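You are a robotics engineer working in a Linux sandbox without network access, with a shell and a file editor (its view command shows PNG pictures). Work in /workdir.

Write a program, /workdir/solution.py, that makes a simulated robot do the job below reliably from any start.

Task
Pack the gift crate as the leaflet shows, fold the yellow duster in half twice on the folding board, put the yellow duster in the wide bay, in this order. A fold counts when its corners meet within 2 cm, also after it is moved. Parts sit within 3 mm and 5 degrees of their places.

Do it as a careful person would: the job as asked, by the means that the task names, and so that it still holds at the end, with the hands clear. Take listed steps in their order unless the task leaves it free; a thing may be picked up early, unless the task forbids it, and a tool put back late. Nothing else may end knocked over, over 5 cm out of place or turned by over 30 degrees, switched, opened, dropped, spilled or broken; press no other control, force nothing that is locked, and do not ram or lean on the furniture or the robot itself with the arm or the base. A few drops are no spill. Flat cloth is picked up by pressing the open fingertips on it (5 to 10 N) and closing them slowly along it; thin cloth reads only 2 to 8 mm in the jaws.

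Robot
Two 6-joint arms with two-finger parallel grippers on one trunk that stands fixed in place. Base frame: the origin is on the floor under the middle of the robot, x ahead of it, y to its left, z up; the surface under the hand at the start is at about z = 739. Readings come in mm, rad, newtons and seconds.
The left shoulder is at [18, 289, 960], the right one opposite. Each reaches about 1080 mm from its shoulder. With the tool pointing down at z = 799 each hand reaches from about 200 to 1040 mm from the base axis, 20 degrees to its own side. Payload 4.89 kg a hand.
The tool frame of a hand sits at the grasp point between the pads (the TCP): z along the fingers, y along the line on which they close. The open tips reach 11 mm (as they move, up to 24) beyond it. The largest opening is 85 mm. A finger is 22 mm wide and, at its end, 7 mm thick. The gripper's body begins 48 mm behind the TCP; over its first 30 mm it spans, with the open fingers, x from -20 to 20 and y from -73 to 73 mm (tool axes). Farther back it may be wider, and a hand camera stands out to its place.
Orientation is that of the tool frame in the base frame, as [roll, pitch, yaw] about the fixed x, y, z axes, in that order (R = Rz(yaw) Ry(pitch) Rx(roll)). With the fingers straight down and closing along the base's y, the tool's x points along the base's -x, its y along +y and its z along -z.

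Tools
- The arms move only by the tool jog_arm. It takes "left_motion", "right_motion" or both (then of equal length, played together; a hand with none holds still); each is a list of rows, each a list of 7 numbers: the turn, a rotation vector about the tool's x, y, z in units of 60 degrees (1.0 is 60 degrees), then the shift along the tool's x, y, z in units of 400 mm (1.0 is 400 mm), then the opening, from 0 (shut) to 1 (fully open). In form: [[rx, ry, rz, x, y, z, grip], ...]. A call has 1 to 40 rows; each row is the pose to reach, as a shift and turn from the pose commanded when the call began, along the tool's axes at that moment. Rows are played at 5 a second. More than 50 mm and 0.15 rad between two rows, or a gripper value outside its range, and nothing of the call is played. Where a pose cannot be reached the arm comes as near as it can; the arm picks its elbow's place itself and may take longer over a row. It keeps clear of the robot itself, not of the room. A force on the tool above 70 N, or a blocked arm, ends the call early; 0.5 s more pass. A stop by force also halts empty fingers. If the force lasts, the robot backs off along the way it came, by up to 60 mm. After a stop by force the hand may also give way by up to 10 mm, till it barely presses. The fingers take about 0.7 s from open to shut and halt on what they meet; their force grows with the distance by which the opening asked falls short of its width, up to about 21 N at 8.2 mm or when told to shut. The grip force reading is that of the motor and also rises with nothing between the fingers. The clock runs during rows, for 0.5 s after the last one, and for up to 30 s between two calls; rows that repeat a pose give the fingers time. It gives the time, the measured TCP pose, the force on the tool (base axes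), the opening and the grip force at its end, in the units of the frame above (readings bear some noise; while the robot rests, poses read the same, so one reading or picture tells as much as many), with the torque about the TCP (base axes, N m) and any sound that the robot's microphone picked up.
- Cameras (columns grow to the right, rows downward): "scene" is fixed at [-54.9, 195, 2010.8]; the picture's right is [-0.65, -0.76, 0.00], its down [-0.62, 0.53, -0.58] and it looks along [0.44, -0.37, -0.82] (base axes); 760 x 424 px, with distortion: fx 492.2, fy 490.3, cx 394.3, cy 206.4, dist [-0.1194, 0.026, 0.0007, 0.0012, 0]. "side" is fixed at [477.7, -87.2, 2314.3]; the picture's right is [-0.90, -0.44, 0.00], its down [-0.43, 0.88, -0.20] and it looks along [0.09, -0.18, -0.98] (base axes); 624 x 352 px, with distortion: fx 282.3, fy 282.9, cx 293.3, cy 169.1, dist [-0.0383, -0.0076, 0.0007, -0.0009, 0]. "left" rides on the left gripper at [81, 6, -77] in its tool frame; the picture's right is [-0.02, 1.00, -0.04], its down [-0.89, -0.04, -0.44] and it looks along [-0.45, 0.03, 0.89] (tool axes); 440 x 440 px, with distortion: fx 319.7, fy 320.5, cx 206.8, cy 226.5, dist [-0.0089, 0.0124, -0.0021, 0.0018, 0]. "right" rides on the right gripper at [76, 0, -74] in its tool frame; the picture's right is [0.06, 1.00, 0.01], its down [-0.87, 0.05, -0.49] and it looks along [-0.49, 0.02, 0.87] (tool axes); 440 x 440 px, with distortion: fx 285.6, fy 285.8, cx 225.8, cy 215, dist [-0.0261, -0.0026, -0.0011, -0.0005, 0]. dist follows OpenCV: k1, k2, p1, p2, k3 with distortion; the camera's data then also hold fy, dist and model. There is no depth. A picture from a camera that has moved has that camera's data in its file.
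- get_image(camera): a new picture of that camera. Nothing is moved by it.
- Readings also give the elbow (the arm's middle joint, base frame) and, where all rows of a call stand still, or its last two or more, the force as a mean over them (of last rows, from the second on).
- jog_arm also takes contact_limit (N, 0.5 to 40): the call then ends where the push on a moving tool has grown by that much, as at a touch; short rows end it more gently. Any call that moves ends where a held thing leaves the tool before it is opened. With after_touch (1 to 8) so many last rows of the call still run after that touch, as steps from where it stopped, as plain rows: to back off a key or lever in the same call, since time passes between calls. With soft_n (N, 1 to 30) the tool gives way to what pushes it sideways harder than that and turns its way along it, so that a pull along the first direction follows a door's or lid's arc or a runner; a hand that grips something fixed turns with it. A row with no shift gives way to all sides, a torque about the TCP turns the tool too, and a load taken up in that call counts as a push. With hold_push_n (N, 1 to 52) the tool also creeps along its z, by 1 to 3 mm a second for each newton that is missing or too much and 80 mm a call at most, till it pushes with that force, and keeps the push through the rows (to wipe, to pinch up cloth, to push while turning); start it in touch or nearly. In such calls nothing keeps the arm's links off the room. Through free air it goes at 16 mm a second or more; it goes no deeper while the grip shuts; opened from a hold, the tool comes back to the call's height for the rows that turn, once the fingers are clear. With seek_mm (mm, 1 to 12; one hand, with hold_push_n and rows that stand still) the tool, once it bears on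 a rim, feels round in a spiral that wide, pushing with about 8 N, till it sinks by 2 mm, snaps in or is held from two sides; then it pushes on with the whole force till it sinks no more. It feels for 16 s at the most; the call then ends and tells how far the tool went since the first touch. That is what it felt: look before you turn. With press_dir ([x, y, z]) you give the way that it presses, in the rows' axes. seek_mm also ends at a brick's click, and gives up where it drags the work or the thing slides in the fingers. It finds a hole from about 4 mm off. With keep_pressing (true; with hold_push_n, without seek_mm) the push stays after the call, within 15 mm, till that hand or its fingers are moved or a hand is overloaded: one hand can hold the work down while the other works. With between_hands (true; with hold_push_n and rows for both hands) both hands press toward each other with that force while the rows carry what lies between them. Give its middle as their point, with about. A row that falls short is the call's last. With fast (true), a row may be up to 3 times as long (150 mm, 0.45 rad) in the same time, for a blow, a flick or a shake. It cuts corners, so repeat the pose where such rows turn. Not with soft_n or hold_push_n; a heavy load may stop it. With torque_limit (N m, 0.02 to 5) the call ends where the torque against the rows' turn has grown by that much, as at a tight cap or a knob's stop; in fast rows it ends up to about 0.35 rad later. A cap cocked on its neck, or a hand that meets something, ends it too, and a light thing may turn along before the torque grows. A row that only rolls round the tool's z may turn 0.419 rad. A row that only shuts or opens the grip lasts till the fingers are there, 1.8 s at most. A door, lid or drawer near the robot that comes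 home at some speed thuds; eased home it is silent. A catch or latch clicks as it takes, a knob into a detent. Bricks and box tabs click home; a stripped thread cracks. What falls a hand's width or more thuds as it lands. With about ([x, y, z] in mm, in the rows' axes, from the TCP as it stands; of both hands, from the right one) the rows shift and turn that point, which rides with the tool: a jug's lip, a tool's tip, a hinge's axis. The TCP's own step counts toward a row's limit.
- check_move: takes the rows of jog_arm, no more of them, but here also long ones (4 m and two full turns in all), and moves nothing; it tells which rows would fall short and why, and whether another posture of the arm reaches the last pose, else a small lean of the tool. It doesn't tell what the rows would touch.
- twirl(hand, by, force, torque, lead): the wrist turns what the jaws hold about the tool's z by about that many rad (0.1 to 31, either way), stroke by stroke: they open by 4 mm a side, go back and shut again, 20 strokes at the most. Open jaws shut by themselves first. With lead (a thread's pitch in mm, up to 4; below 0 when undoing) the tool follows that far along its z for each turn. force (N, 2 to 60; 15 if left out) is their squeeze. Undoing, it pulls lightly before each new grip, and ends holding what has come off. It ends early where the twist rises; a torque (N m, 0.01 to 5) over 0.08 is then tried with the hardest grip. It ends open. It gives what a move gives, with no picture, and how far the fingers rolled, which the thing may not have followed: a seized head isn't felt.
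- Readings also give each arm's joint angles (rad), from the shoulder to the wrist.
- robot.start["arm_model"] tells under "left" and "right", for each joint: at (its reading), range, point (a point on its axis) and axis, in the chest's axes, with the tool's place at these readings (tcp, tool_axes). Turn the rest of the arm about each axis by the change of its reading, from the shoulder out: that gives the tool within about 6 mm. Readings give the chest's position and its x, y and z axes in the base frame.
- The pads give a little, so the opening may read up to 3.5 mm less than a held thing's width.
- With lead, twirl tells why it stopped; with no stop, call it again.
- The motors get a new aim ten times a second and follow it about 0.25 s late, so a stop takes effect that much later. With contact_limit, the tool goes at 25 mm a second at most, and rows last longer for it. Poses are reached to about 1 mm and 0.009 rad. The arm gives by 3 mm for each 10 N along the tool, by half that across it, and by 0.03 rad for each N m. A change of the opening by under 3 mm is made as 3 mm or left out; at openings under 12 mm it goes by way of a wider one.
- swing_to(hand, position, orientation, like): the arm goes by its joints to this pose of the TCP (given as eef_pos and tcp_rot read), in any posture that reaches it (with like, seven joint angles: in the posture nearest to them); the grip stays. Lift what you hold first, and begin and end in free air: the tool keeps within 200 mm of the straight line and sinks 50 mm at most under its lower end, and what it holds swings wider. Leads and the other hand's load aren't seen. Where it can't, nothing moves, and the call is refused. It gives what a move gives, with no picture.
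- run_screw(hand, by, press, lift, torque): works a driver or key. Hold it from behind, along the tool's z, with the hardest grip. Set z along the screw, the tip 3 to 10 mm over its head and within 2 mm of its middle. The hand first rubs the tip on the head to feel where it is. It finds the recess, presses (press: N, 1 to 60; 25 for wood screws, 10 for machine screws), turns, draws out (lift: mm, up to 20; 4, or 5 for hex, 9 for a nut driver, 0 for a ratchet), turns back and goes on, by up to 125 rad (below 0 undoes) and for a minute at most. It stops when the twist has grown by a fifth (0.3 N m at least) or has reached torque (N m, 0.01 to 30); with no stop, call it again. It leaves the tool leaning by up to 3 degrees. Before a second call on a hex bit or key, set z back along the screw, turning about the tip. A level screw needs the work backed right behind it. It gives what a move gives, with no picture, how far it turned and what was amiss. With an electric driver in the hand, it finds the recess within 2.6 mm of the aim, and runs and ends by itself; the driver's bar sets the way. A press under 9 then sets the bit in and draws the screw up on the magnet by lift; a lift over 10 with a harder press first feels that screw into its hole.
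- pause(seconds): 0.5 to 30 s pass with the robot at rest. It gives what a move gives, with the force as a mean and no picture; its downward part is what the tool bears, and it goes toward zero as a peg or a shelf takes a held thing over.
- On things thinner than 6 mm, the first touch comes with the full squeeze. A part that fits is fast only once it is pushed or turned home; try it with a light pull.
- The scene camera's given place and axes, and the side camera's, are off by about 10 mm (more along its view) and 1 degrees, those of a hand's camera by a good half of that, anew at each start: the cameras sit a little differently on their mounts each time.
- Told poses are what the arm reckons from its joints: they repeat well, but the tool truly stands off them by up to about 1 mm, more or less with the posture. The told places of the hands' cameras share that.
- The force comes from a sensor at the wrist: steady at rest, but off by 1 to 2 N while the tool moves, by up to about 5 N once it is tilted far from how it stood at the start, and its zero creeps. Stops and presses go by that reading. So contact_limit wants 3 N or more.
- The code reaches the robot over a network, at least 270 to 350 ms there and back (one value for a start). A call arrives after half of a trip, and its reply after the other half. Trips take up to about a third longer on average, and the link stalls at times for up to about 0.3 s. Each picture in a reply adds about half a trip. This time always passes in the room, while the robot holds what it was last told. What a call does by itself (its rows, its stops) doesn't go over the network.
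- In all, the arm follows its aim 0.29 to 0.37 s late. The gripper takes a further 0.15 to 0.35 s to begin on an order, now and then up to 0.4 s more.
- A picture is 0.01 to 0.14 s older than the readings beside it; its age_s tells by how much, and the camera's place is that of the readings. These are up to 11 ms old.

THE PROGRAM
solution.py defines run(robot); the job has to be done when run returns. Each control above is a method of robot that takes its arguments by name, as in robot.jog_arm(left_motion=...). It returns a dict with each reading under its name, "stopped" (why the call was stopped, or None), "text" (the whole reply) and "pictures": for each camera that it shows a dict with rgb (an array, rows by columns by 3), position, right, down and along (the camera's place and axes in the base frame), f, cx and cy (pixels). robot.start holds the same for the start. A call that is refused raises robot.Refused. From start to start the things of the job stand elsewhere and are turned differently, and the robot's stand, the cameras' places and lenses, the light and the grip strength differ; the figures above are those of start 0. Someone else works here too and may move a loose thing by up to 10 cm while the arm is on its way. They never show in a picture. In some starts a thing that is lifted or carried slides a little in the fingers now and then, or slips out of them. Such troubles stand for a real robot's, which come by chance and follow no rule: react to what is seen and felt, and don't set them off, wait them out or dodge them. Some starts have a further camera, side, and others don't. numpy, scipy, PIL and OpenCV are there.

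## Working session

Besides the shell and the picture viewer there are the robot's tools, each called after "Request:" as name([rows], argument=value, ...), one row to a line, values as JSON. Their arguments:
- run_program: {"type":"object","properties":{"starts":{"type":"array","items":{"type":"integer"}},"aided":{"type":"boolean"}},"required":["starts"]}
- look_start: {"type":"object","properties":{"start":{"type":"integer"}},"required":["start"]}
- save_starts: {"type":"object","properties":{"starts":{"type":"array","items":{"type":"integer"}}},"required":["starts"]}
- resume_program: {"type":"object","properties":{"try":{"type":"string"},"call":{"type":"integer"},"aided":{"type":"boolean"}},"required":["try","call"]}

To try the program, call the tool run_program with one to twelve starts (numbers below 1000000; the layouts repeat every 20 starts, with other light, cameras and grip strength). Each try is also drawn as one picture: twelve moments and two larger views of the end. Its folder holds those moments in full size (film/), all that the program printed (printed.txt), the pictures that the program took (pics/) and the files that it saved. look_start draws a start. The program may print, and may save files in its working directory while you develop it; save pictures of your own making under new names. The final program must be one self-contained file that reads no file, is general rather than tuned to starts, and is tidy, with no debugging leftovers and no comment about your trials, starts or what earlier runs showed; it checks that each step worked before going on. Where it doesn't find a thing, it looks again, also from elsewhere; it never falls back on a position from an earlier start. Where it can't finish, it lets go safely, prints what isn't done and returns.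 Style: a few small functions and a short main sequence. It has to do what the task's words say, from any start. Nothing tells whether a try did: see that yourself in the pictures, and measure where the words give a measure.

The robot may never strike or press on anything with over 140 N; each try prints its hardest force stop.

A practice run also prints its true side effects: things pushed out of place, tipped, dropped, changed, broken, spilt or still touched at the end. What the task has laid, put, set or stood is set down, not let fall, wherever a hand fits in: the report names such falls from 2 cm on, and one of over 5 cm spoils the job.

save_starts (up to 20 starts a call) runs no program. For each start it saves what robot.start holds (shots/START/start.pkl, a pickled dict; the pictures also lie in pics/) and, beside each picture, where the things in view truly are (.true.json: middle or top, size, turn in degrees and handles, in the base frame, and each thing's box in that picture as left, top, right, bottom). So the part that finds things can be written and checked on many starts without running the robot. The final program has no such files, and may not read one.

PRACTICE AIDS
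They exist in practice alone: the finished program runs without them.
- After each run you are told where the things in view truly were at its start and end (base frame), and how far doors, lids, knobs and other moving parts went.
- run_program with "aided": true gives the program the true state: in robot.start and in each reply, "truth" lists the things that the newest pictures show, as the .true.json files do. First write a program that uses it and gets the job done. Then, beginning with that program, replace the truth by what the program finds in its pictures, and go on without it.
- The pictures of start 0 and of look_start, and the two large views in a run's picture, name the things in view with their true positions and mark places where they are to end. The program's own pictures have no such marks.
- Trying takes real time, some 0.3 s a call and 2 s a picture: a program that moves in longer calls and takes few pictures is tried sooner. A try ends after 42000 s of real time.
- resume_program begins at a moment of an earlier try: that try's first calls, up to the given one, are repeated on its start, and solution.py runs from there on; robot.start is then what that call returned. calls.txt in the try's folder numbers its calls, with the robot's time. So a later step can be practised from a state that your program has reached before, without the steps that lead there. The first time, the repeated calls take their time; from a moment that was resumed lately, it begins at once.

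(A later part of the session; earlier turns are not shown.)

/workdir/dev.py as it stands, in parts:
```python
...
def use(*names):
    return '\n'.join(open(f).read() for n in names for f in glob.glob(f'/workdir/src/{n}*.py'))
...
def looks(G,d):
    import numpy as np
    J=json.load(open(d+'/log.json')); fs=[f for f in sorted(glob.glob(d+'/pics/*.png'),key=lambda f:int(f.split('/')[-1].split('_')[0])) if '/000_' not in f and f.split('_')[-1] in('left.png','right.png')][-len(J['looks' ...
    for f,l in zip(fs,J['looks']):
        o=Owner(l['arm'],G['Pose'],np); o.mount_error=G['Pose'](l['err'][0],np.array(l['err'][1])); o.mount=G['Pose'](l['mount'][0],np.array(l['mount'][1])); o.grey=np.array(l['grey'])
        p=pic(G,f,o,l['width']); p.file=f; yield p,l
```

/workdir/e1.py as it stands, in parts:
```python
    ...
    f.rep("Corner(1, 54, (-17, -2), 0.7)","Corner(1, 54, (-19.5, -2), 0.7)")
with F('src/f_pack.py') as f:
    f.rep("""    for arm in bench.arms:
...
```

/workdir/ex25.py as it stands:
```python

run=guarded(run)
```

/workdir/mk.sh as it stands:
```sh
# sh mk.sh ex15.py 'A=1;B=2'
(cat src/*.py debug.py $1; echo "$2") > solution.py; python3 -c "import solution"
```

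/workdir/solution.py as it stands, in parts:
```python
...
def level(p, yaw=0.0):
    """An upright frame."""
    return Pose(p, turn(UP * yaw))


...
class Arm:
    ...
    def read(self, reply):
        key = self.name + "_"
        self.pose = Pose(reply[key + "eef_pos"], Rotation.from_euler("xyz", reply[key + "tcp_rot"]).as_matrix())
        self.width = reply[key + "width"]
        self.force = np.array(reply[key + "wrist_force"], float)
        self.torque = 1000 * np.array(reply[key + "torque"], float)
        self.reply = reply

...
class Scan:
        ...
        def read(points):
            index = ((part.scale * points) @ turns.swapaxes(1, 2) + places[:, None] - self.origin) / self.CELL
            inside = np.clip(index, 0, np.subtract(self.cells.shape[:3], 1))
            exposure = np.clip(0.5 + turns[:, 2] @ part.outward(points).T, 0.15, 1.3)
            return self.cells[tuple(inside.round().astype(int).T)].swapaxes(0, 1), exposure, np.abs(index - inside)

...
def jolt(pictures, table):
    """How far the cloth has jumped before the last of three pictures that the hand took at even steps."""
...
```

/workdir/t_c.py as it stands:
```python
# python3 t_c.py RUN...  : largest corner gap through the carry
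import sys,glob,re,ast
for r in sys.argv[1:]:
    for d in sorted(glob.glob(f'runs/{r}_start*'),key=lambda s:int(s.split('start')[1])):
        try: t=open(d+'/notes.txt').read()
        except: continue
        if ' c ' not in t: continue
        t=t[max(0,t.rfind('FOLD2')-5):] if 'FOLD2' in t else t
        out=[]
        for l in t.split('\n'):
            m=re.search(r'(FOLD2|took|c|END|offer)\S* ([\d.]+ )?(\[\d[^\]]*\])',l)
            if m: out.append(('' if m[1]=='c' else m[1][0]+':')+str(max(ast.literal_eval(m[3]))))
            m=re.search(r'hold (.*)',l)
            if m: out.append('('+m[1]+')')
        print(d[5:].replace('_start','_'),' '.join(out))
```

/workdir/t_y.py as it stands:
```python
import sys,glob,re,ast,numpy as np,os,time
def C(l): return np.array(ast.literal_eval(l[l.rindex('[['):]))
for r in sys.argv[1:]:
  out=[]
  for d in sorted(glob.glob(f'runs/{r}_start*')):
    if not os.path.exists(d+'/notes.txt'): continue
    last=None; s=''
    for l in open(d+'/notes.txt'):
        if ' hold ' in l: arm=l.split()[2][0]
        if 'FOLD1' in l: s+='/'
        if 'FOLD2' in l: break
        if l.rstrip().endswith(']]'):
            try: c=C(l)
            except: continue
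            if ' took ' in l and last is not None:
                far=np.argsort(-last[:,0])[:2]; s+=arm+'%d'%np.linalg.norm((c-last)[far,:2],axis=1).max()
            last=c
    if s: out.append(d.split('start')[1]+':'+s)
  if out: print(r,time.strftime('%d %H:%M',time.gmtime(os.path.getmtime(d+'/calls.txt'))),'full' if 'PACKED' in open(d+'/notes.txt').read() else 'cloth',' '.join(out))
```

Request:
run_program(starts=[1030,1031,1032,1033,1035,1037,1038,1039,1042,1044,1045,1049], aided=true)

```text
start 1030: the program ran to its end; ended at 135 s after 72 calls; force stops 0; side effects: crate long is still touched; picture: runs/096_start1030/film.png
truly, at the start (base frame, mm): long pale divider middle [531.0, -216.0, 764.0], turned 81.0 degrees; short dark divider middle [568.0, -222.0, 764.0], turned -99.0 degrees; long pale divider middle [677.0, -239.0, 764.0], turned -99.0 degrees; short dark divider middle [604.0, -228.0, 764.0], turned -99.0 degrees; name board middle [643.0, -220.0, 764.0], turned 79.0 degrees; feed bottle middle [402.0, -130.0, 785.0], turned -2.0 degrees; twine spool middle [503.0, -116.0, 772.0], turned 140.0 degrees; oil bottle middle [508.0, -338.0, 785.0], turned -96.0 degrees; seedling pot middle [574.0, -341.0, 771.0], turned 100.0 degrees; wax jar middle [459.0, -165.0, 771.0], turned 77.0 degrees; seedling pot middle [367.0, -243.0, 771.0], turned 83.0 degrees; yellow duster middle [583.0, 302.0, 760.0], its own corners [[636.0, 367.0, 743.0], [676.0, 305.0, 747.0], [487.0, 250.0, 743.0], [546.0, 374.0, 743.0]], 30% lying open; folding board top [582.0, 292.0, 742.0], turned -99.0 degrees; wide bay top [458.0, 21.0, 743.0], turned -97.0 degrees; gift crate middle [520.0, 14.0, 763.0], turned -97.0 degrees; leaflet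 middle [822.0, -36.0, 862.0], turned -98.0 degrees
truly, at the end (base frame, mm): long pale divider middle [613.0, 3.0, 882.0], turned -97.0 degrees; short dark divider middle [568.0, -222.0, 764.0], turned -99.0 degrees; long pale divider middle [677.0, -239.0, 764.0], turned -99.0 degrees; short dark divider middle [604.0, -228.0, 764.0], turned -99.0 degrees; name board middle [643.0, -220.0, 764.0], turned 79.0 degrees; feed bottle middle [402.0, -130.0, 785.0], turned -2.0 degrees; twine spool middle [503.0, -116.0, 772.0], turned 140.0 degrees; oil bottle middle [508.0, -338.0, 785.0], turned -96.0 degrees; seedling pot middle [574.0, -341.0, 771.0], turned 100.0 degrees; wax jar middle [459.0, -165.0, 771.0], turned 77.0 degrees; seedling pot middle [367.0, -243.0, 771.0], turned 83.0 degrees; yellow duster middle [583.0, 302.0, 760.0], its own corners [[636.0, 367.0, 743.0], [676.0, 305.0, 747.0], [487.0, 250.0, 743.0], [546.0, 374.0, 743.0]], 30% lying open; wide bay top [458.0, 21.0, 743.0], turned -97.0 degrees; gift crate middle [520.0, 14.0, 763.0], turned -97.0 degrees; leaflet middle [822.0, -36.0, 862.0], turned -98.0 degrees

start 1031: the program ran to its end; ended at 123 s after 69 calls; force stops 0; side effects: crate long is still touched; picture: runs/096_start1031/film.png
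truly, at the start (base frame, mm): long pale divider middle [623.0, -393.0, 758.0], turned -103.0 degrees; short dark divider middle [551.0, -377.0, 758.0], turned -103.0 degrees; long pale divider middle [656.0, -410.0, 758.0], turned -104.0 degrees; short dark divider middle [587.0, -385.0, 758.0], turned -103.0 degrees; name board middle [517.0, -362.0, 758.0], turned -105.0 degrees; feed bottle middle [698.0, -518.0, 779.0], turned 9.0 degrees; twine spool middle [360.0, -349.0, 766.0], turned 166.0 degrees; oil bottle middle [394.0, -251.0, 779.0], turned 143.0 degrees; seedling pot middle [433.0, -351.0, 765.0], turned 108.0 degrees; wax jar middle [401.0, -440.0, 765.0], turned -82.0 degrees; seedling pot middle [332.0, -428.0, 765.0], turned -168.0 degrees; yellow duster middle [580.0, 133.0, 753.0], its own corners [[695.0, 159.0, 745.0], [670.0, 87.0, 749.0], [461.0, 105.0, 737.0], [586.0, 211.0, 742.0]], 35% lying open; folding board top [599.0, 135.0, 737.0], turned -103.0 degrees; wide bay top [480.0, -111.0, 738.0], turned -106.0 degrees; gift crate middle [540.0, -128.0, 757.0], turned -106.0 degrees; wooden pot middle [656.0, -713.0, 1201.0], turned -101.0 degrees
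truly, at the end (base frame, mm): long pale divider middle [630.0, -154.0, 875.0], turned -106.0 degrees; short dark divider middle [551.0, -377.0, 758.0], turned -103.0 degrees; long pale divider middle [656.0, -410.0, 758.0], turned -104.0 degrees; short dark divider middle [587.0, -385.0, 758.0], turned -103.0 degrees; name board middle [517.0, -362.0, 758.0], turned -105.0 degrees; feed bottle middle [698.0, -518.0, 779.0], turned 9.0 degrees; twine spool middle [360.0, -349.0, 766.0], turned 166.0 degrees; oil bottle middle [394.0, -251.0, 779.0], turned 143.0 degrees; seedling pot middle [433.0, -351.0, 765.0], turned 108.0 degrees; wax jar middle [401.0, -440.0, 765.0], turned -82.0 degrees; seedling pot middle [332.0, -428.0, 765.0], turned -168.0 degrees; yellow duster middle [580.0, 133.0, 753.0], its own corners [[695.0, 159.0, 745.0], [670.0, 87.0, 749.0], [461.0, 105.0, 737.0], [586.0, 211.0, 742.0]], 35% lying open; folding board top [599.0, 135.0, 737.0], turned -103.0 degrees; wide bay top [480.0, -111.0, 738.0], turned -106.0 degrees; gift crate middle [540.0, -128.0, 757.0], turned -106.0 degrees; leaflet middle [865.0, -236.0, 862.0], turned -107.0 degrees

start 1032: the program ran to its end; ended at 129 s after 71 calls; force stops 0; side effects: crate long is still touched; picture: runs/096_start1032/film.png
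truly, at the start (base frame, mm): long pale divider middle [787.0, -36.0, 762.0], turned -83.0 degrees; short dark divider middle [718.0, -39.0, 762.0], turned -82.0 degrees; long pale divider middle [821.0, -24.0, 762.0], turned -82.0 degrees; short dark divider middle [752.0, -34.0, 762.0], turned -82.0 degrees; name board middle [686.0, -59.0, 762.0], turned -80.0 degrees; feed bottle middle [648.0, -156.0, 781.0], turned -92.0 degrees; twine spool middle [552.0, -135.0, 769.0], turned 79.0 degrees; oil bottle middle [441.0, 40.0, 781.0], turned -143.0 degrees; seedling pot middle [507.0, -2.0, 769.0], turned -78.0 degrees; wax jar middle [622.0, 29.0, 768.0], turned 40.0 degrees; seedling pot middle [628.0, -66.0, 769.0], turned 106.0 degrees; yellow duster middle [552.0, 407.0, 759.0], its own corners [[613.0, 500.0, 759.0], [636.0, 434.0, 754.0], [448.0, 333.0, 742.0], [559.0, 476.0, 753.0]], 29% lying open; folding board top [577.0, 456.0, 742.0], turned -82.0 degrees; wide bay top [535.0, 164.0, 742.0], turned -90.0 degrees; gift crate middle [595.0, 164.0, 761.0], turned -90.0 degrees
truly, at the end (base frame, mm): long pale divider middle [685.0, 164.0, 873.0], turned -90.0 degrees; short dark divider middle [718.0, -39.0, 762.0], turned -82.0 degrees; long pale divider middle [821.0, -24.0, 762.0], turned -82.0 degrees; short dark divider middle [752.0, -34.0, 762.0], turned -82.0 degrees; name board middle [686.0, -59.0, 762.0], turned -80.0 degrees; feed bottle middle [648.0, -156.0, 781.0], turned -92.0 degrees; twine spool middle [552.0, -135.0, 769.0], turned 79.0 degrees; oil bottle middle [441.0, 40.0, 781.0], turned -143.0 degrees; seedling pot middle [507.0, -2.0, 769.0], turned -78.0 degrees; wax jar middle [622.0, 29.0, 768.0], turned 40.0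 degrees; seedling pot middle [628.0, -66.0, 769.0], turned 106.0 degrees; yellow duster middle [552.0, 407.0, 759.0], its own corners [[613.0, 500.0, 759.0], [636.0, 434.0, 754.0], [448.0, 333.0, 742.0], [559.0, 476.0, 753.0]], 29% lying open; wide bay top [535.0, 164.0, 742.0], turned -90.0 degrees; gift crate middle [595.0, 164.0, 761.0], turned -90.0 degrees; leaflet middle [950.0, 227.0, 863.0], turned -75.0 degrees

start 1033: the program ran to its end; ended at 118 s after 67 calls; force stops 0; side effects: crate long is still touched; picture: runs/096_start1033/film.png
truly, at the start (base frame, mm): long pale divider middle [829.0, 63.0, 772.0], turned -77.0 degrees; short dark divider middle [761.0, 48.0, 772.0], turned -77.0 degrees; long pale divider middle [727.0, 40.0, 772.0], turned 103.0 degrees; short dark divider middle [795.0, 56.0, 772.0], turned -77.0 degrees; name board middle [863.0, 71.0, 772.0], turned 103.0 degrees; feed bottle middle [584.0, -3.0, 792.0], turned 75.0 degrees; twine spool middle [658.0, -40.0, 780.0], turned 153.0 degrees; oil bottle middle [597.0, -100.0, 792.0], turned 27.0 degrees; seedling pot middle [533.0, -33.0, 779.0], turned -76.0 degrees; wax jar middle [559.0, 80.0, 779.0], turned -110.0 degrees; seedling pot middle [660.0, 96.0, 779.0], turned 20.0 degrees; yellow duster middle [571.0, 527.0, 769.0], its own corners [[622.0, 634.0, 770.0], [665.0, 566.0, 757.0], [501.0, 420.0, 753.0], [473.0, 575.0, 753.0]], 37% lying open; folding board top [583.0, 531.0, 752.0], turned -77.0 degrees; wide bay top [562.0, 227.0, 753.0], turned -79.0 degrees; gift crate middle [621.0, 238.0, 771.0], turned -79.0 degrees
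truly, at the end (base frame, mm): long pale divider middle [829.0, 63.0, 772.0], turned -77.0 degrees; short dark divider middle [761.0, 48.0, 772.0], turned -77.0 degrees; long pale divider middle [710.0, 256.0, 885.0], turned 101.0 degrees; short dark divider middle [795.0, 56.0, 772.0], turned -77.0 degrees; name board middle [863.0, 71.0, 772.0], turned 103.0 degrees; feed bottle middle [584.0, -3.0, 792.0], turned 75.0 degrees; twine spool middle [658.0, -40.0, 780.0], turned 153.0 degrees; oil bottle middle [597.0, -100.0, 792.0], turned 27.0 degrees; seedling pot middle [533.0, -33.0, 779.0], turned -76.0 degrees; wax jar middle [559.0, 80.0, 779.0], turned -110.0 degrees; seedling pot middle [660.0, 96.0, 779.0], turned 20.0 degrees; yellow duster middle [571.0, 527.0, 769.0], its own corners [[622.0, 634.0, 770.0], [665.0, 566.0, 757.0], [501.0, 420.0, 753.0], [473.0, 575.0, 753.0]], 37% lying open; wide bay top [562.0, 227.0, 753.0], turned -79.0 degrees; gift crate middle [621.0, 238.0, 771.0], turned -79.0 degrees; leaflet middle [977.0, 222.0, 887.0], turned -72.0 degrees

start 1035: the program ran to its end; ended at 121 s after 68 calls; force stops 0; side effects: crate long is still touched; picture: runs/096_start1035/film.png
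truly, at the start (base frame, mm): long pale divider middle [698.0, -300.0, 770.0], turned 85.0 degrees; short dark divider middle [768.0, -306.0, 770.0], turned 85.0 degrees; long pale divider middle [627.0, -286.0, 770.0], turned -95.0 degrees; short dark divider middle [733.0, -294.0, 770.0], turned 85.0 degrees; name board middle [663.0, -297.0, 770.0], turned 85.0 degrees; feed bottle middle [703.0, -430.0, 790.0], turned 36.0 degrees; twine spool middle [447.0, -239.0, 778.0], turned 125.0 degrees; oil bottle middle [426.0, -344.0, 790.0], turned -72.0 degrees; seedling pot middle [564.0, -397.0, 777.0], turned -113.0 degrees; wax jar middle [535.0, -313.0, 777.0], turned -73.0 degrees; seedling pot middle [553.0, -202.0, 777.0], turned 85.0 degrees; yellow duster middle [627.0, 192.0, 766.0], its own corners [[680.0, 298.0, 766.0], [702.0, 229.0, 767.0], [557.0, 103.0, 750.0], [537.0, 246.0, 751.0]], 34% lying open; folding board top [637.0, 217.0, 750.0], turned -95.0 degrees; wide bay top [534.0, -64.0, 751.0], turned -92.0 degrees; gift crate middle [594.0, -67.0, 769.0], turned -92.0 degrees; wooden pot middle [812.0, -616.0, 1215.0], turned -93.0 degrees
truly, at the end (base frame, mm): long pale divider middle [685.0, -69.0, 882.0], turned 87.0 degrees; short dark divider middle [768.0, -306.0, 770.0], turned 85.0 degrees; long pale divider middle [627.0, -286.0, 770.0], turned -95.0 degrees; short dark divider middle [733.0, -294.0, 770.0], turned 85.0 degrees; name board middle [663.0, -297.0, 770.0], turned 85.0 degrees; feed bottle middle [703.0, -430.0, 790.0], turned 36.0 degrees; twine spool middle [447.0, -239.0, 778.0], turned 125.0 degrees; oil bottle middle [426.0, -344.0, 790.0], turned -72.0 degrees; seedling pot middle [564.0, -397.0, 777.0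], turned -113.0 degrees; wax jar middle [535.0, -313.0, 777.0], turned -73.0 degrees; seedling pot middle [553.0, -202.0, 777.0], turned 85.0 degrees; yellow duster middle [627.0, 192.0, 766.0], its own corners [[680.0, 298.0, 766.0], [702.0, 229.0, 767.0], [557.0, 103.0, 750.0], [537.0, 246.0, 751.0]], 34% lying open; folding board top [637.0, 217.0, 750.0], turned -95.0 degrees; wide bay top [534.0, -64.0, 751.0], turned -92.0 degrees; gift crate middle [594.0, -67.0, 769.0], turned -92.0 degrees; leaflet middle [981.0, -130.0, 884.0], turned -95.0 degrees

start 1037: the program ran to its end; ended at 129 s after 68 calls; force stops 0; side effects: crate long is still touched; picture: runs/096_start1037/film.png
truly, at the start (base frame, mm): long pale divider middle [770.0, -334.0, 769.0], turned -93.0 degrees; short dark divider middle [702.0, -330.0, 769.0], turned -93.0 degrees; long pale divider middle [803.0, -336.0, 769.0], turned -93.0 degrees; short dark divider middle [736.0, -337.0, 769.0], turned -91.0 degrees; name board middle [669.0, -329.0, 769.0], turned -93.0 degrees; feed bottle middle [501.0, -344.0, 788.0], turned 110.0 degrees; twine spool middle [571.0, -255.0, 776.0], turned -96.0 degrees; oil bottle middle [473.0, -214.0, 788.0], turned -116.0 degrees; seedling pot middle [623.0, -432.0, 776.0], turned -78.0 degrees; wax jar middle [467.0, -416.0, 775.0], turned -11.0 degrees; seedling pot middle [592.0, -375.0, 776.0], turned -85.0 degrees; yellow duster middle [652.0, 225.0, 766.0], its own corners [[739.0, 288.0, 762.0], [727.0, 206.0, 754.0], [546.0, 185.0, 751.0], [614.0, 319.0, 751.0]], 35% lying open; folding board top [660.0, 182.0, 750.0], turned -93.0 degrees; wide bay top [564.0, -109.0, 751.0], turned -102.0 degrees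; gift crate middle [620.0, -121.0, 768.0], turned -102.0 degrees; wooden pot middle [860.0, -644.0, 1212.0], turned -91.0 degrees
truly, at the end (base frame, mm): long pale divider middle [704.0, -141.0, 878.0], turned -102.0 degrees; short dark divider middle [702.0, -330.0, 769.0], turned -93.0 degrees; long pale divider middle [803.0, -336.0, 769.0], turned -93.0 degrees; short dark divider middle [736.0, -337.0, 769.0], turned -91.0 degrees; name board middle [669.0, -329.0, 769.0], turned -93.0 degrees; feed bottle middle [501.0, -344.0, 788.0], turned 110.0 degrees; twine spool middle [571.0, -255.0, 776.0], turned -96.0 degrees; oil bottle middle [473.0, -214.0, 788.0], turned -116.0 degrees; seedling pot middle [623.0, -432.0, 776.0], turned -78.0 degrees; wax jar middle [467.0, -416.0, 775.0], turned -11.0 degrees; seedling pot middle [592.0, -375.0, 776.0], turned -85.0 degrees; yellow duster middle [652.0, 225.0, 766.0], its own corners [[739.0, 288.0, 762.0], [727.0, 206.0, 754.0], [546.0, 185.0, 751.0], [614.0, 319.0, 751.0]], 35% lying open; folding board top [660.0, 182.0, 750.0], turned -93.0 degrees; wide bay top [564.0, -109.0, 751.0], turned -102.0 degrees; gift crate middle [620.0, -121.0, 768.0], turned -102.0 degrees; leaflet middle [965.0, -209.0, 871.0], turned -82.0 degrees

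start 1038: the program ran to its end; ended at 129 s after 71 calls; force stops 0; side effects: crate long is still touched; picture: runs/096_start1038/film.png
truly, at the start (base frame, mm): long pale divider middle [797.0, -71.0, 771.0], turned -78.0 degrees; short dark divider middle [722.0, -72.0, 771.0], turned -78.0 degrees; long pale divider middle [831.0, -49.0, 771.0], turned -78.0 degrees; short dark divider middle [758.0, -64.0, 771.0], turned -78.0 degrees; name board middle [685.0, -80.0, 771.0], turned -78.0 degrees; feed bottle middle [533.0, -170.0, 793.0], turned -108.0 degrees; twine spool middle [468.0, -50.0, 779.0], turned -133.0 degrees; oil bottle middle [562.0, -32.0, 793.0], turned 16.0 degrees; seedling pot middle [758.0, -198.0, 779.0], turned -172.0 degrees; wax jar middle [633.0, -210.0, 778.0], turned -98.0 degrees; seedling pot middle [607.0, -124.0, 779.0], turned 73.0 degrees; yellow duster middle [536.0, 347.0, 765.0], its own corners [[554.0, 463.0, 771.0], [609.0, 414.0, 754.0], [471.0, 249.0, 750.0], [509.0, 396.0, 769.0]], 32% lying open; folding board top [550.0, 412.0, 750.0], turned -78.0 degrees; wide bay top [556.0, 109.0, 751.0], turned -68.0 degrees; leaflet middle [942.0, 204.0, 878.0], turned -68.0 degrees; gift crate middle [615.0, 134.0, 770.0], turned -68.0 degrees
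truly, at the end (base frame, mm): long pale divider middle [705.0, 172.0, 890.0], turned -68.0 degrees; short dark divider middle [722.0, -72.0, 771.0], turned -78.0 degrees; long pale divider middle [831.0, -49.0, 771.0], turned -78.0 degrees; short dark divider middle [758.0, -64.0, 771.0], turned -78.0 degrees; name board middle [685.0, -80.0, 771.0], turned -78.0 degrees; feed bottle middle [533.0, -170.0, 793.0], turned -108.0 degrees; twine spool middle [468.0, -50.0, 779.0], turned -133.0 degrees; oil bottle middle [562.0, -32.0, 793.0], turned 16.0 degrees; seedling pot middle [758.0, -198.0, 779.0], turned -172.0 degrees; wax jar middle [633.0, -210.0, 778.0], turned -98.0 degrees; seedling pot middle [607.0, -124.0, 779.0], turned 73.0 degrees; yellow duster middle [536.0, 347.0, 765.0], its own corners [[554.0, 463.0, 771.0], [609.0, 414.0, 754.0], [471.0, 249.0, 750.0], [509.0, 396.0, 769.0]], 32% lying open; folding board top [550.0, 412.0, 750.0], turned -78.0 degrees; wide bay top [556.0, 109.0, 751.0], turned -68.0 degrees; gift crate middle [615.0, 134.0, 770.0], turned -68.0 degrees; leaflet middle [942.0, 204.0, 878.0], turned -68.0 degrees

start 1039: the program ran to its end; ended at 120 s after 68 calls; force stops 0; side effects: crate long is still touched; picture: runs/096_start1039/film.png
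truly, at the start (base frame, mm): long pale divider middle [810.0, -266.0, 755.0], turned -92.0 degrees; short dark divider middle [740.0, -271.0, 755.0], turned -91.0 degrees; long pale divider middle [844.0, -254.0, 755.0], turned -91.0 degrees; short dark divider middle [775.0, -271.0, 755.0], turned -91.0 degrees; name board middle [705.0, -270.0, 755.0], turned -91.0 degrees; feed bottle middle [519.0, -257.0, 775.0], turned 136.0 degrees; twine spool middle [609.0, -166.0, 763.0], turned -139.0 degrees; oil bottle middle [626.0, -239.0, 775.0], turned -83.0 degrees; seedling pot middle [738.0, -385.0, 762.0], turned -152.0 degrees; wax jar middle [662.0, -353.0, 762.0], turned -65.0 degrees; seedling pot middle [573.0, -313.0, 762.0], turned 152.0 degrees; yellow duster middle [656.0, 215.0, 751.0], its own corners [[744.0, 301.0, 750.0], [744.0, 229.0, 745.0], [563.0, 155.0, 736.0], [555.0, 273.0, 736.0]], 35% lying open; folding board top [679.0, 240.0, 736.0], turned -91.0 degrees; wide bay top [589.0, -32.0, 736.0], turned -99.0 degrees; gift crate middle [648.0, -41.0, 754.0], turned -99.0 degrees; wooden pot middle [910.0, -578.0, 1198.0], turned -89.0 degrees
truly, at the end (base frame, mm): long pale divider middle [810.0, -266.0, 755.0], turned -92.0 degrees; short dark divider middle [740.0, -271.0, 755.0], turned -91.0 degrees; long pale divider middle [737.0, -54.0, 850.0], turned -99.0 degrees; short dark divider middle [775.0, -271.0, 755.0], turned -91.0 degrees; name board middle [705.0, -270.0, 755.0], turned -91.0 degrees; feed bottle middle [519.0, -257.0, 775.0], turned 136.0 degrees; twine spool middle [609.0, -166.0, 763.0], turned -139.0 degrees; oil bottle middle [626.0, -239.0, 775.0], turned -83.0 degrees; seedling pot middle [738.0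, -385.0, 762.0], turned -152.0 degrees; wax jar middle [662.0, -353.0, 762.0], turned -65.0 degrees; seedling pot middle [573.0, -313.0, 762.0], turned 152.0 degrees; yellow duster middle [656.0, 215.0, 751.0], its own corners [[744.0, 301.0, 750.0], [744.0, 229.0, 745.0], [563.0, 155.0, 736.0], [555.0, 273.0, 736.0]], 35% lying open; folding board top [679.0, 240.0, 736.0], turned -91.0 degrees; wide bay top [589.0, -32.0, 736.0], turned -99.0 degrees; gift crate middle [648.0, -41.0, 754.0], turned -99.0 degrees; leaflet middle [1007.0, -42.0, 858.0], turned -92.0 degrees

start 1042: the program ran to its end; ended at 138 s after 71 calls; force stops 0; side effects: crate long is still touched; picture: runs/096_start1042/film.png
truly, at the start (base frame, mm): long pale divider middle [713.0, 52.0, 764.0], turned -77.0 degrees; short dark divider middle [648.0, 41.0, 764.0], turned -76.0 degrees; long pale divider middle [746.0, 60.0, 764.0], turned -77.0 degrees; short dark divider middle [683.0, 36.0, 764.0], turned -77.0 degrees; name board middle [614.0, 38.0, 764.0], turned -74.0 degrees; feed bottle middle [501.0, 56.0, 783.0], turned -84.0 degrees; twine spool middle [497.0, -128.0, 771.0], turned -44.0 degrees; oil bottle middle [430.0, 38.0, 783.0], turned 61.0 degrees; seedling pot middle [576.0, -70.0, 771.0], turned -84.0 degrees; wax jar middle [527.0, -1.0, 770.0], turned 102.0 degrees; seedling pot middle [448.0, -63.0, 771.0], turned -60.0 degrees; yellow duster middle [439.0, 507.0, 761.0], its own corners [[501.0, 590.0, 759.0], [524.0, 527.0, 752.0], [342.0, 417.0, 746.0], [409.0, 580.0, 754.0]], 34% lying open; folding board top [462.0, 516.0, 745.0], turned -77.0 degrees; wide bay top [468.0, 241.0, 746.0], turned -83.0 degrees; gift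 crate middle [524.0, 248.0, 763.0], turned -83.0 degrees; leaflet middle [842.0, 306.0, 881.0], turned -84.0 degrees
truly, at the end (base frame, mm): long pale divider middle [607.0, 258.0, 871.0], turned -83.0 degrees; short dark divider middle [648.0, 41.0, 764.0], turned -76.0 degrees; long pale divider middle [746.0, 60.0, 764.0], turned -77.0 degrees; short dark divider middle [683.0, 36.0, 764.0], turned -77.0 degrees; name board middle [614.0, 38.0, 764.0], turned -74.0 degrees; feed bottle middle [501.0, 56.0, 783.0], turned -84.0 degrees; twine spool middle [497.0, -128.0, 771.0], turned -44.0 degrees; oil bottle middle [430.0, 38.0, 783.0], turned 61.0 degrees; seedling pot middle [576.0, -70.0, 771.0], turned -84.0 degrees; wax jar middle [527.0, -1.0, 770.0], turned 102.0 degrees; seedling pot middle [448.0, -63.0, 771.0], turned -60.0 degrees; yellow duster middle [439.0, 507.0, 761.0], its own corners [[501.0, 590.0, 759.0], [524.0, 527.0, 752.0], [342.0, 417.0, 746.0], [409.0, 580.0, 754.0]], 34% lying open; folding board top [462.0, 516.0, 745.0], turned -77.0 degrees; wide bay top [468.0, 241.0, 746.0], turned -83.0 degrees; gift crate middle [524.0, 248.0, 763.0], turned -83.0 degrees; leaflet middle [842.0, 306.0, 881.0], turned -84.0 degrees

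start 1044: the program ran to its end; ended at 127 s after 70 calls; force stops 0; side effects: crate long is still touched; picture: runs/096_start1044/film.png
truly, at the start (base frame, mm): long pale divider middle [699.0, -271.0, 759.0], turned -95.0 degrees; short dark divider middle [629.0, -265.0, 759.0], turned -95.0 degrees; long pale divider middle [733.0, -274.0, 759.0], turned -95.0 degrees; short dark divider middle [664.0, -268.0, 759.0], turned -95.0 degrees; name board middle [594.0, -262.0, 759.0], turned -95.0 degrees; feed bottle middle [400.0, -287.0, 779.0], turned -174.0 degrees; twine spool middle [466.0, -256.0, 767.0], turned 39.0 degrees; oil bottle middle [462.0, -157.0, 779.0], turned -11.0 degrees; seedling pot middle [537.0, -362.0, 766.0], turned 163.0 degrees; wax jar middle [406.0, -360.0, 766.0], turned 40.0 degrees; seedling pot middle [540.0, -190.0, 766.0], turned 90.0 degrees; yellow duster middle [600.0, 210.0, 755.0], its own corners [[700.0, 288.0, 756.0], [686.0, 236.0, 746.0], [499.0, 153.0, 740.0], [564.0, 276.0, 757.0]], 31% lying open; folding board top [603.0, 249.0, 739.0], turned -95.0 degrees; wide bay top [507.0, -22.0, 740.0], turned -108.0 degrees; gift crate middle [563.0, -41.0, 758.0], turned -108.0 degrees; wooden pot middle [779.0, -584.0, 1205.0], turned -93.0 degrees
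truly, at the end (base frame, mm): long pale divider middle [648.0, -69.0, 871.0], turned -108.0 degrees; short dark divider middle [629.0, -265.0, 759.0], turned -95.0 degrees; long pale divider middle [733.0, -274.0, 759.0], turned -95.0 degrees; short dark divider middle [664.0, -268.0, 759.0], turned -95.0 degrees; name board middle [594.0, -262.0, 759.0], turned -95.0 degrees; feed bottle middle [400.0, -287.0, 779.0], turned -174.0 degrees; twine spool middle [466.0, -256.0, 767.0], turned 39.0 degrees; oil bottle middle [462.0, -157.0, 779.0], turned -11.0 degrees; seedling pot middle [537.0, -362.0, 766.0], turned 163.0 degrees; wax jar middle [406.0, -360.0, 766.0], turned 40.0 degrees; seedling pot middle [540.0, -190.0, 766.0], turned 90.0 degrees; yellow duster middle [600.0, 210.0, 755.0], its own corners [[700.0, 288.0, 756.0], [686.0, 236.0, 746.0], [499.0, 153.0, 740.0], [564.0, 276.0, 757.0]], 31% lying open; folding board top [603.0, 249.0, 739.0], turned -95.0 degrees; wide bay top [507.0, -22.0, 740.0], turned -108.0 degrees; gift crate middle [563.0, -41.0, 758.0], turned -108.0 degrees; leaflet middle [917.0, -73.0, 875.0], turned -85.0 degrees

start 1045: the program ran to its end; ended at 138 s after 71 calls; force stops 0; side effects: crate long is still touched; picture: runs/096_start1045/film.png
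truly, at the start (base frame, mm): long pale divider middle [789.0, -17.0, 760.0], turned -80.0 degrees; short dark divider middle [718.0, -24.0, 760.0], turned -80.0 degrees; long pale divider middle [824.0, -5.0, 760.0], turned -80.0 degrees; short dark divider middle [753.0, -18.0, 760.0], turned -80.0 degrees; name board middle [680.0, -22.0, 760.0], turned -80.0 degrees; feed bottle middle [535.0, -170.0, 780.0], turned -139.0 degrees; twine spool middle [580.0, 24.0, 767.0], turned 9.0 degrees; oil bottle middle [595.0, -165.0, 780.0], turned -175.0 degrees; seedling pot middle [743.0, -145.0, 767.0], turned 96.0 degrees; wax jar middle [497.0, -94.0, 766.0], turned 161.0 degrees; seedling pot middle [489.0, 10.0, 767.0], turned 162.0 degrees; yellow duster middle [531.0, 472.0, 757.0], its own corners [[613.0, 557.0, 755.0], [616.0, 509.0, 742.0], [429.0, 402.0, 740.0], [528.0, 534.0, 749.0]], 31% lying open; folding board top [560.0, 465.0, 739.0], turned -80.0 degrees; wide bay top [527.0, 184.0, 740.0], turned -80.0 degrees; gift crate middle [588.0, 195.0, 759.0], turned -80.0 degrees
truly, at the end (base frame, mm): long pale divider middle [679.0, 213.0, 875.0], turned -79.0 degrees; short dark divider middle [718.0, -24.0, 760.0], turned -80.0 degrees; long pale divider middle [824.0, -5.0, 760.0], turned -80.0 degrees; short dark divider middle [753.0, -18.0, 760.0], turned -80.0 degrees; name board middle [680.0, -22.0, 760.0], turned -80.0 degrees; feed bottle middle [535.0, -170.0, 780.0], turned -139.0 degrees; twine spool middle [580.0, 24.0, 767.0], turned 9.0 degrees; oil bottle middle [595.0, -165.0, 780.0], turned -175.0 degrees; seedling pot middle [743.0, -145.0, 767.0], turned 96.0 degrees; wax jar middle [497.0, -94.0, 766.0], turned 161.0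 degrees; seedling pot middle [489.0, 10.0, 767.0], turned 162.0 degrees; yellow duster middle [531.0, 472.0, 757.0], its own corners [[613.0, 557.0, 755.0], [616.0, 509.0, 742.0], [429.0, 402.0, 740.0], [528.0, 534.0, 749.0]], 31% lying open; folding board top [560.0, 465.0, 739.0], turned -80.0 degrees; wide bay top [527.0, 184.0, 740.0], turned -80.0 degrees; gift crate middle [588.0, 195.0, 759.0], turned -80.0 degrees; leaflet middle [978.0, 197.0, 872.0], turned -81.0 degrees

start 1049: the program ran to its end; ended at 123 s after 69 calls; force stops 0; side effects: crate long is still touched; picture: runs/096_start1049/film.png
truly, at the start (base frame, mm): long pale divider middle [815.0, 8.0, 759.0], turned -76.0 degrees; short dark divider middle [750.0, -8.0, 759.0], turned -76.0 degrees; long pale divider middle [848.0, 17.0, 759.0], turned -76.0 degrees; short dark divider middle [782.0, 0.0, 759.0], turned -76.0 degrees; name board middle [718.0, -20.0, 759.0], turned -74.0 degrees; feed bottle middle [556.0, 21.0, 779.0], turned -100.0 degrees; twine spool middle [654.0, 51.0, 766.0], turned -46.0 degrees; oil bottle middle [523.0, -22.0, 779.0], turned 119.0 degrees; seedling pot middle [662.0, -104.0, 766.0], turned 113.0 degrees; wax jar middle [618.0, -32.0, 765.0], turned 8.0 degrees; seedling pot middle [596.0, -119.0, 766.0], turned -68.0 degrees; yellow duster middle [552.0, 456.0, 755.0], its own corners [[612.0, 560.0, 754.0], [643.0, 504.0, 740.0], [478.0, 364.0, 740.0], [450.0, 503.0, 740.0]], 38% lying open; folding board top [560.0, 471.0, 740.0], turned -76.0 degrees; wide bay top [567.0, 201.0, 741.0], turned -73.0 degrees; gift crate middle [622.0, 218.0, 758.0], turned -73.0 degrees
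truly, at the end (base frame, mm): long pale divider middle [707.0, 243.0, 869.0], turned -73.0 degrees; short dark divider middle [750.0, -8.0, 759.0], turned -76.0 degrees; long pale divider middle [848.0, 17.0, 759.0], turned -76.0 degrees; short dark divider middle [782.0, 0.0, 759.0], turned -76.0 degrees; name board middle [718.0, -20.0, 759.0], turned -74.0 degrees; feed bottle middle [556.0, 21.0, 779.0], turned -100.0 degrees; twine spool middle [654.0, 51.0, 766.0], turned -46.0 degrees; oil bottle middle [523.0, -22.0, 779.0], turned 119.0 degrees; seedling pot middle [662.0, -104.0, 766.0], turned 113.0 degrees; wax jar middle [618.0, -32.0, 765.0], turned 8.0 degrees; seedling pot middle [596.0, -119.0, 766.0], turned -68.0 degrees; yellow duster middle [552.0, 456.0, 755.0], its own corners [[612.0, 560.0, 754.0], [643.0, 504.0, 740.0], [478.0, 364.0, 740.0], [450.0, 503.0, 740.0]], 38% lying open; folding board top [560.0, 471.0, 740.0], turned -76.0 degrees; wide bay top [567.0, 201.0, 741.0], turned -73.0 degrees; gift crate middle [622.0, 218.0, 758.0], turned -73.0 degrees; leaflet middle [982.0, 222.0, 859.0], turned -73.0 degrees
```

```bash
cd /workdir; grep -E 'CRASH|FAILED' runs/096*/notes.txt | cut -c1-250; python3 t_c.py 096; python3 t_y.py 096; for d in runs/096*; do echo -n "${d##*start}: "; grep ' jolt' $d/notes.txt | awk '{printf "%s ",$3}'; echo; done
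```

```text
runs/096_start1030/notes.txt:134 CRASH [('run', 2249), ('pack', 1545), ('transfer', 1294), ('bring_over', 1253)] NameError("name 'grip' is not defined")
runs/096_start1031/notes.txt:122 CRASH [('run', 2249), ('pack', 1545), ('transfer', 1294), ('bring_over', 1253)] NameError("name 'grip' is not defined")
runs/096_start1032/notes.txt:128 CRASH [('run', 2249), ('pack', 1545), ('transfer', 1294), ('bring_over', 1253)] NameError("name 'grip' is not defined")
runs/096_start1033/notes.txt:118 CRASH [('run', 2249), ('pack', 1545), ('transfer', 1294), ('bring_over', 1253)] NameError("name 'grip' is not defined")
runs/096_start1035/notes.txt:120 CRASH [('run', 2249), ('pack', 1545), ('transfer', 1294), ('bring_over', 1253)] NameError("name 'grip' is not defined")
runs/096_start1037/notes.txt:128 CRASH [('run', 2249), ('pack', 1545), ('transfer', 1294), ('bring_over', 1253)] NameError("name 'grip' is not defined")
runs/096_start1038/notes.txt:128 CRASH [('run', 2249), ('pack', 1545), ('transfer', 1294), ('bring_over', 1253)] NameError("name 'grip' is not defined")
runs/096_start1039/notes.txt:119 CRASH [('run', 2249), ('pack', 1545), ('transfer', 1294), ('bring_over', 1253)] NameError("name 'grip' is not defined")
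runs/096_start1042/notes.txt:137 CRASH [('run', 2249), ('pack', 1545), ('transfer', 1294), ('bring_over', 1253)] NameError("name 'grip' is not defined")
runs/096_start1044/notes.txt:127 CRASH [('run', 2249), ('pack', 1545), ('transfer', 1294), ('bring_over', 1253)] NameError("name 'grip' is not defined")
runs/096_start1045/notes.txt:137 CRASH [('run', 2249), ('pack', 1545), ('transfer', 1294), ('bring_over', 1253)] NameError("name 'grip' is not defined")
runs/096_start1049/notes.txt:123 CRASH [('run', 2249), ('pack', 1545), ('transfer', 1294), ('bring_over', 1253)] NameError("name 'grip' is not defined")
1030: 
1031: 
1032: 
1033: 
1035: 
1037: 
1038: 
1039: 
1042: 
1044: 
1045: 
1049: 
```

```bash
cd /workdir && sed -n 1253p solution.py && python3 - <<'E'
import re
L=open('solution.py').read().split('\n')[1252]
s=open('src/f_pack.py').read(); assert s.count(L+'\n')==1
open('src/f_pack.py','w').write(s.replace(L+'\n',''))
E
cat > names.py <<'E'
import sys,dis,types,builtins,importlib
m=importlib.import_module(sys.argv[1])
def walk(c):
    for i in dis.get_instructions(c):
        if i.opname=='LOAD_GLOBAL' and not hasattr(m,i.argval) and not hasattr(builtins,i.argval): print('UNDEFINED',c.co_name,i.argval)
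    for k in c.co_consts:
        if isinstance(k,types.CodeType): walk(k)
walk(compile(open(sys.argv[1]+'.py').read(),'x','exec'))
E
sed -i 's/python3 -c "import solution"/python3 names.py solution/' mk.sh; sh mk.sh ex25.py ''; python3 strip.py >/dev/null; python3 names.py final
python3 - <<'E'
from dev import *
exec(use('a_','b_','c_','d_','g_'))
for d in ('runs/095_start1012','runs/094_start1012'):
    L=list(looks(globals(),d)); t=L[0][1]['table']; T=level(t[:3],t[3]); P=[p for p,l in L]
    print([round(float(jolt(P[i:i+3],T)),1) for i in range(len(P)-2)])
E
```

```text
        note("held", arm.width, inhand(part, arm, grip))
[1.1, 19.0]
[0.6, 1.5, 0.6, 8.5, 3.0]
```

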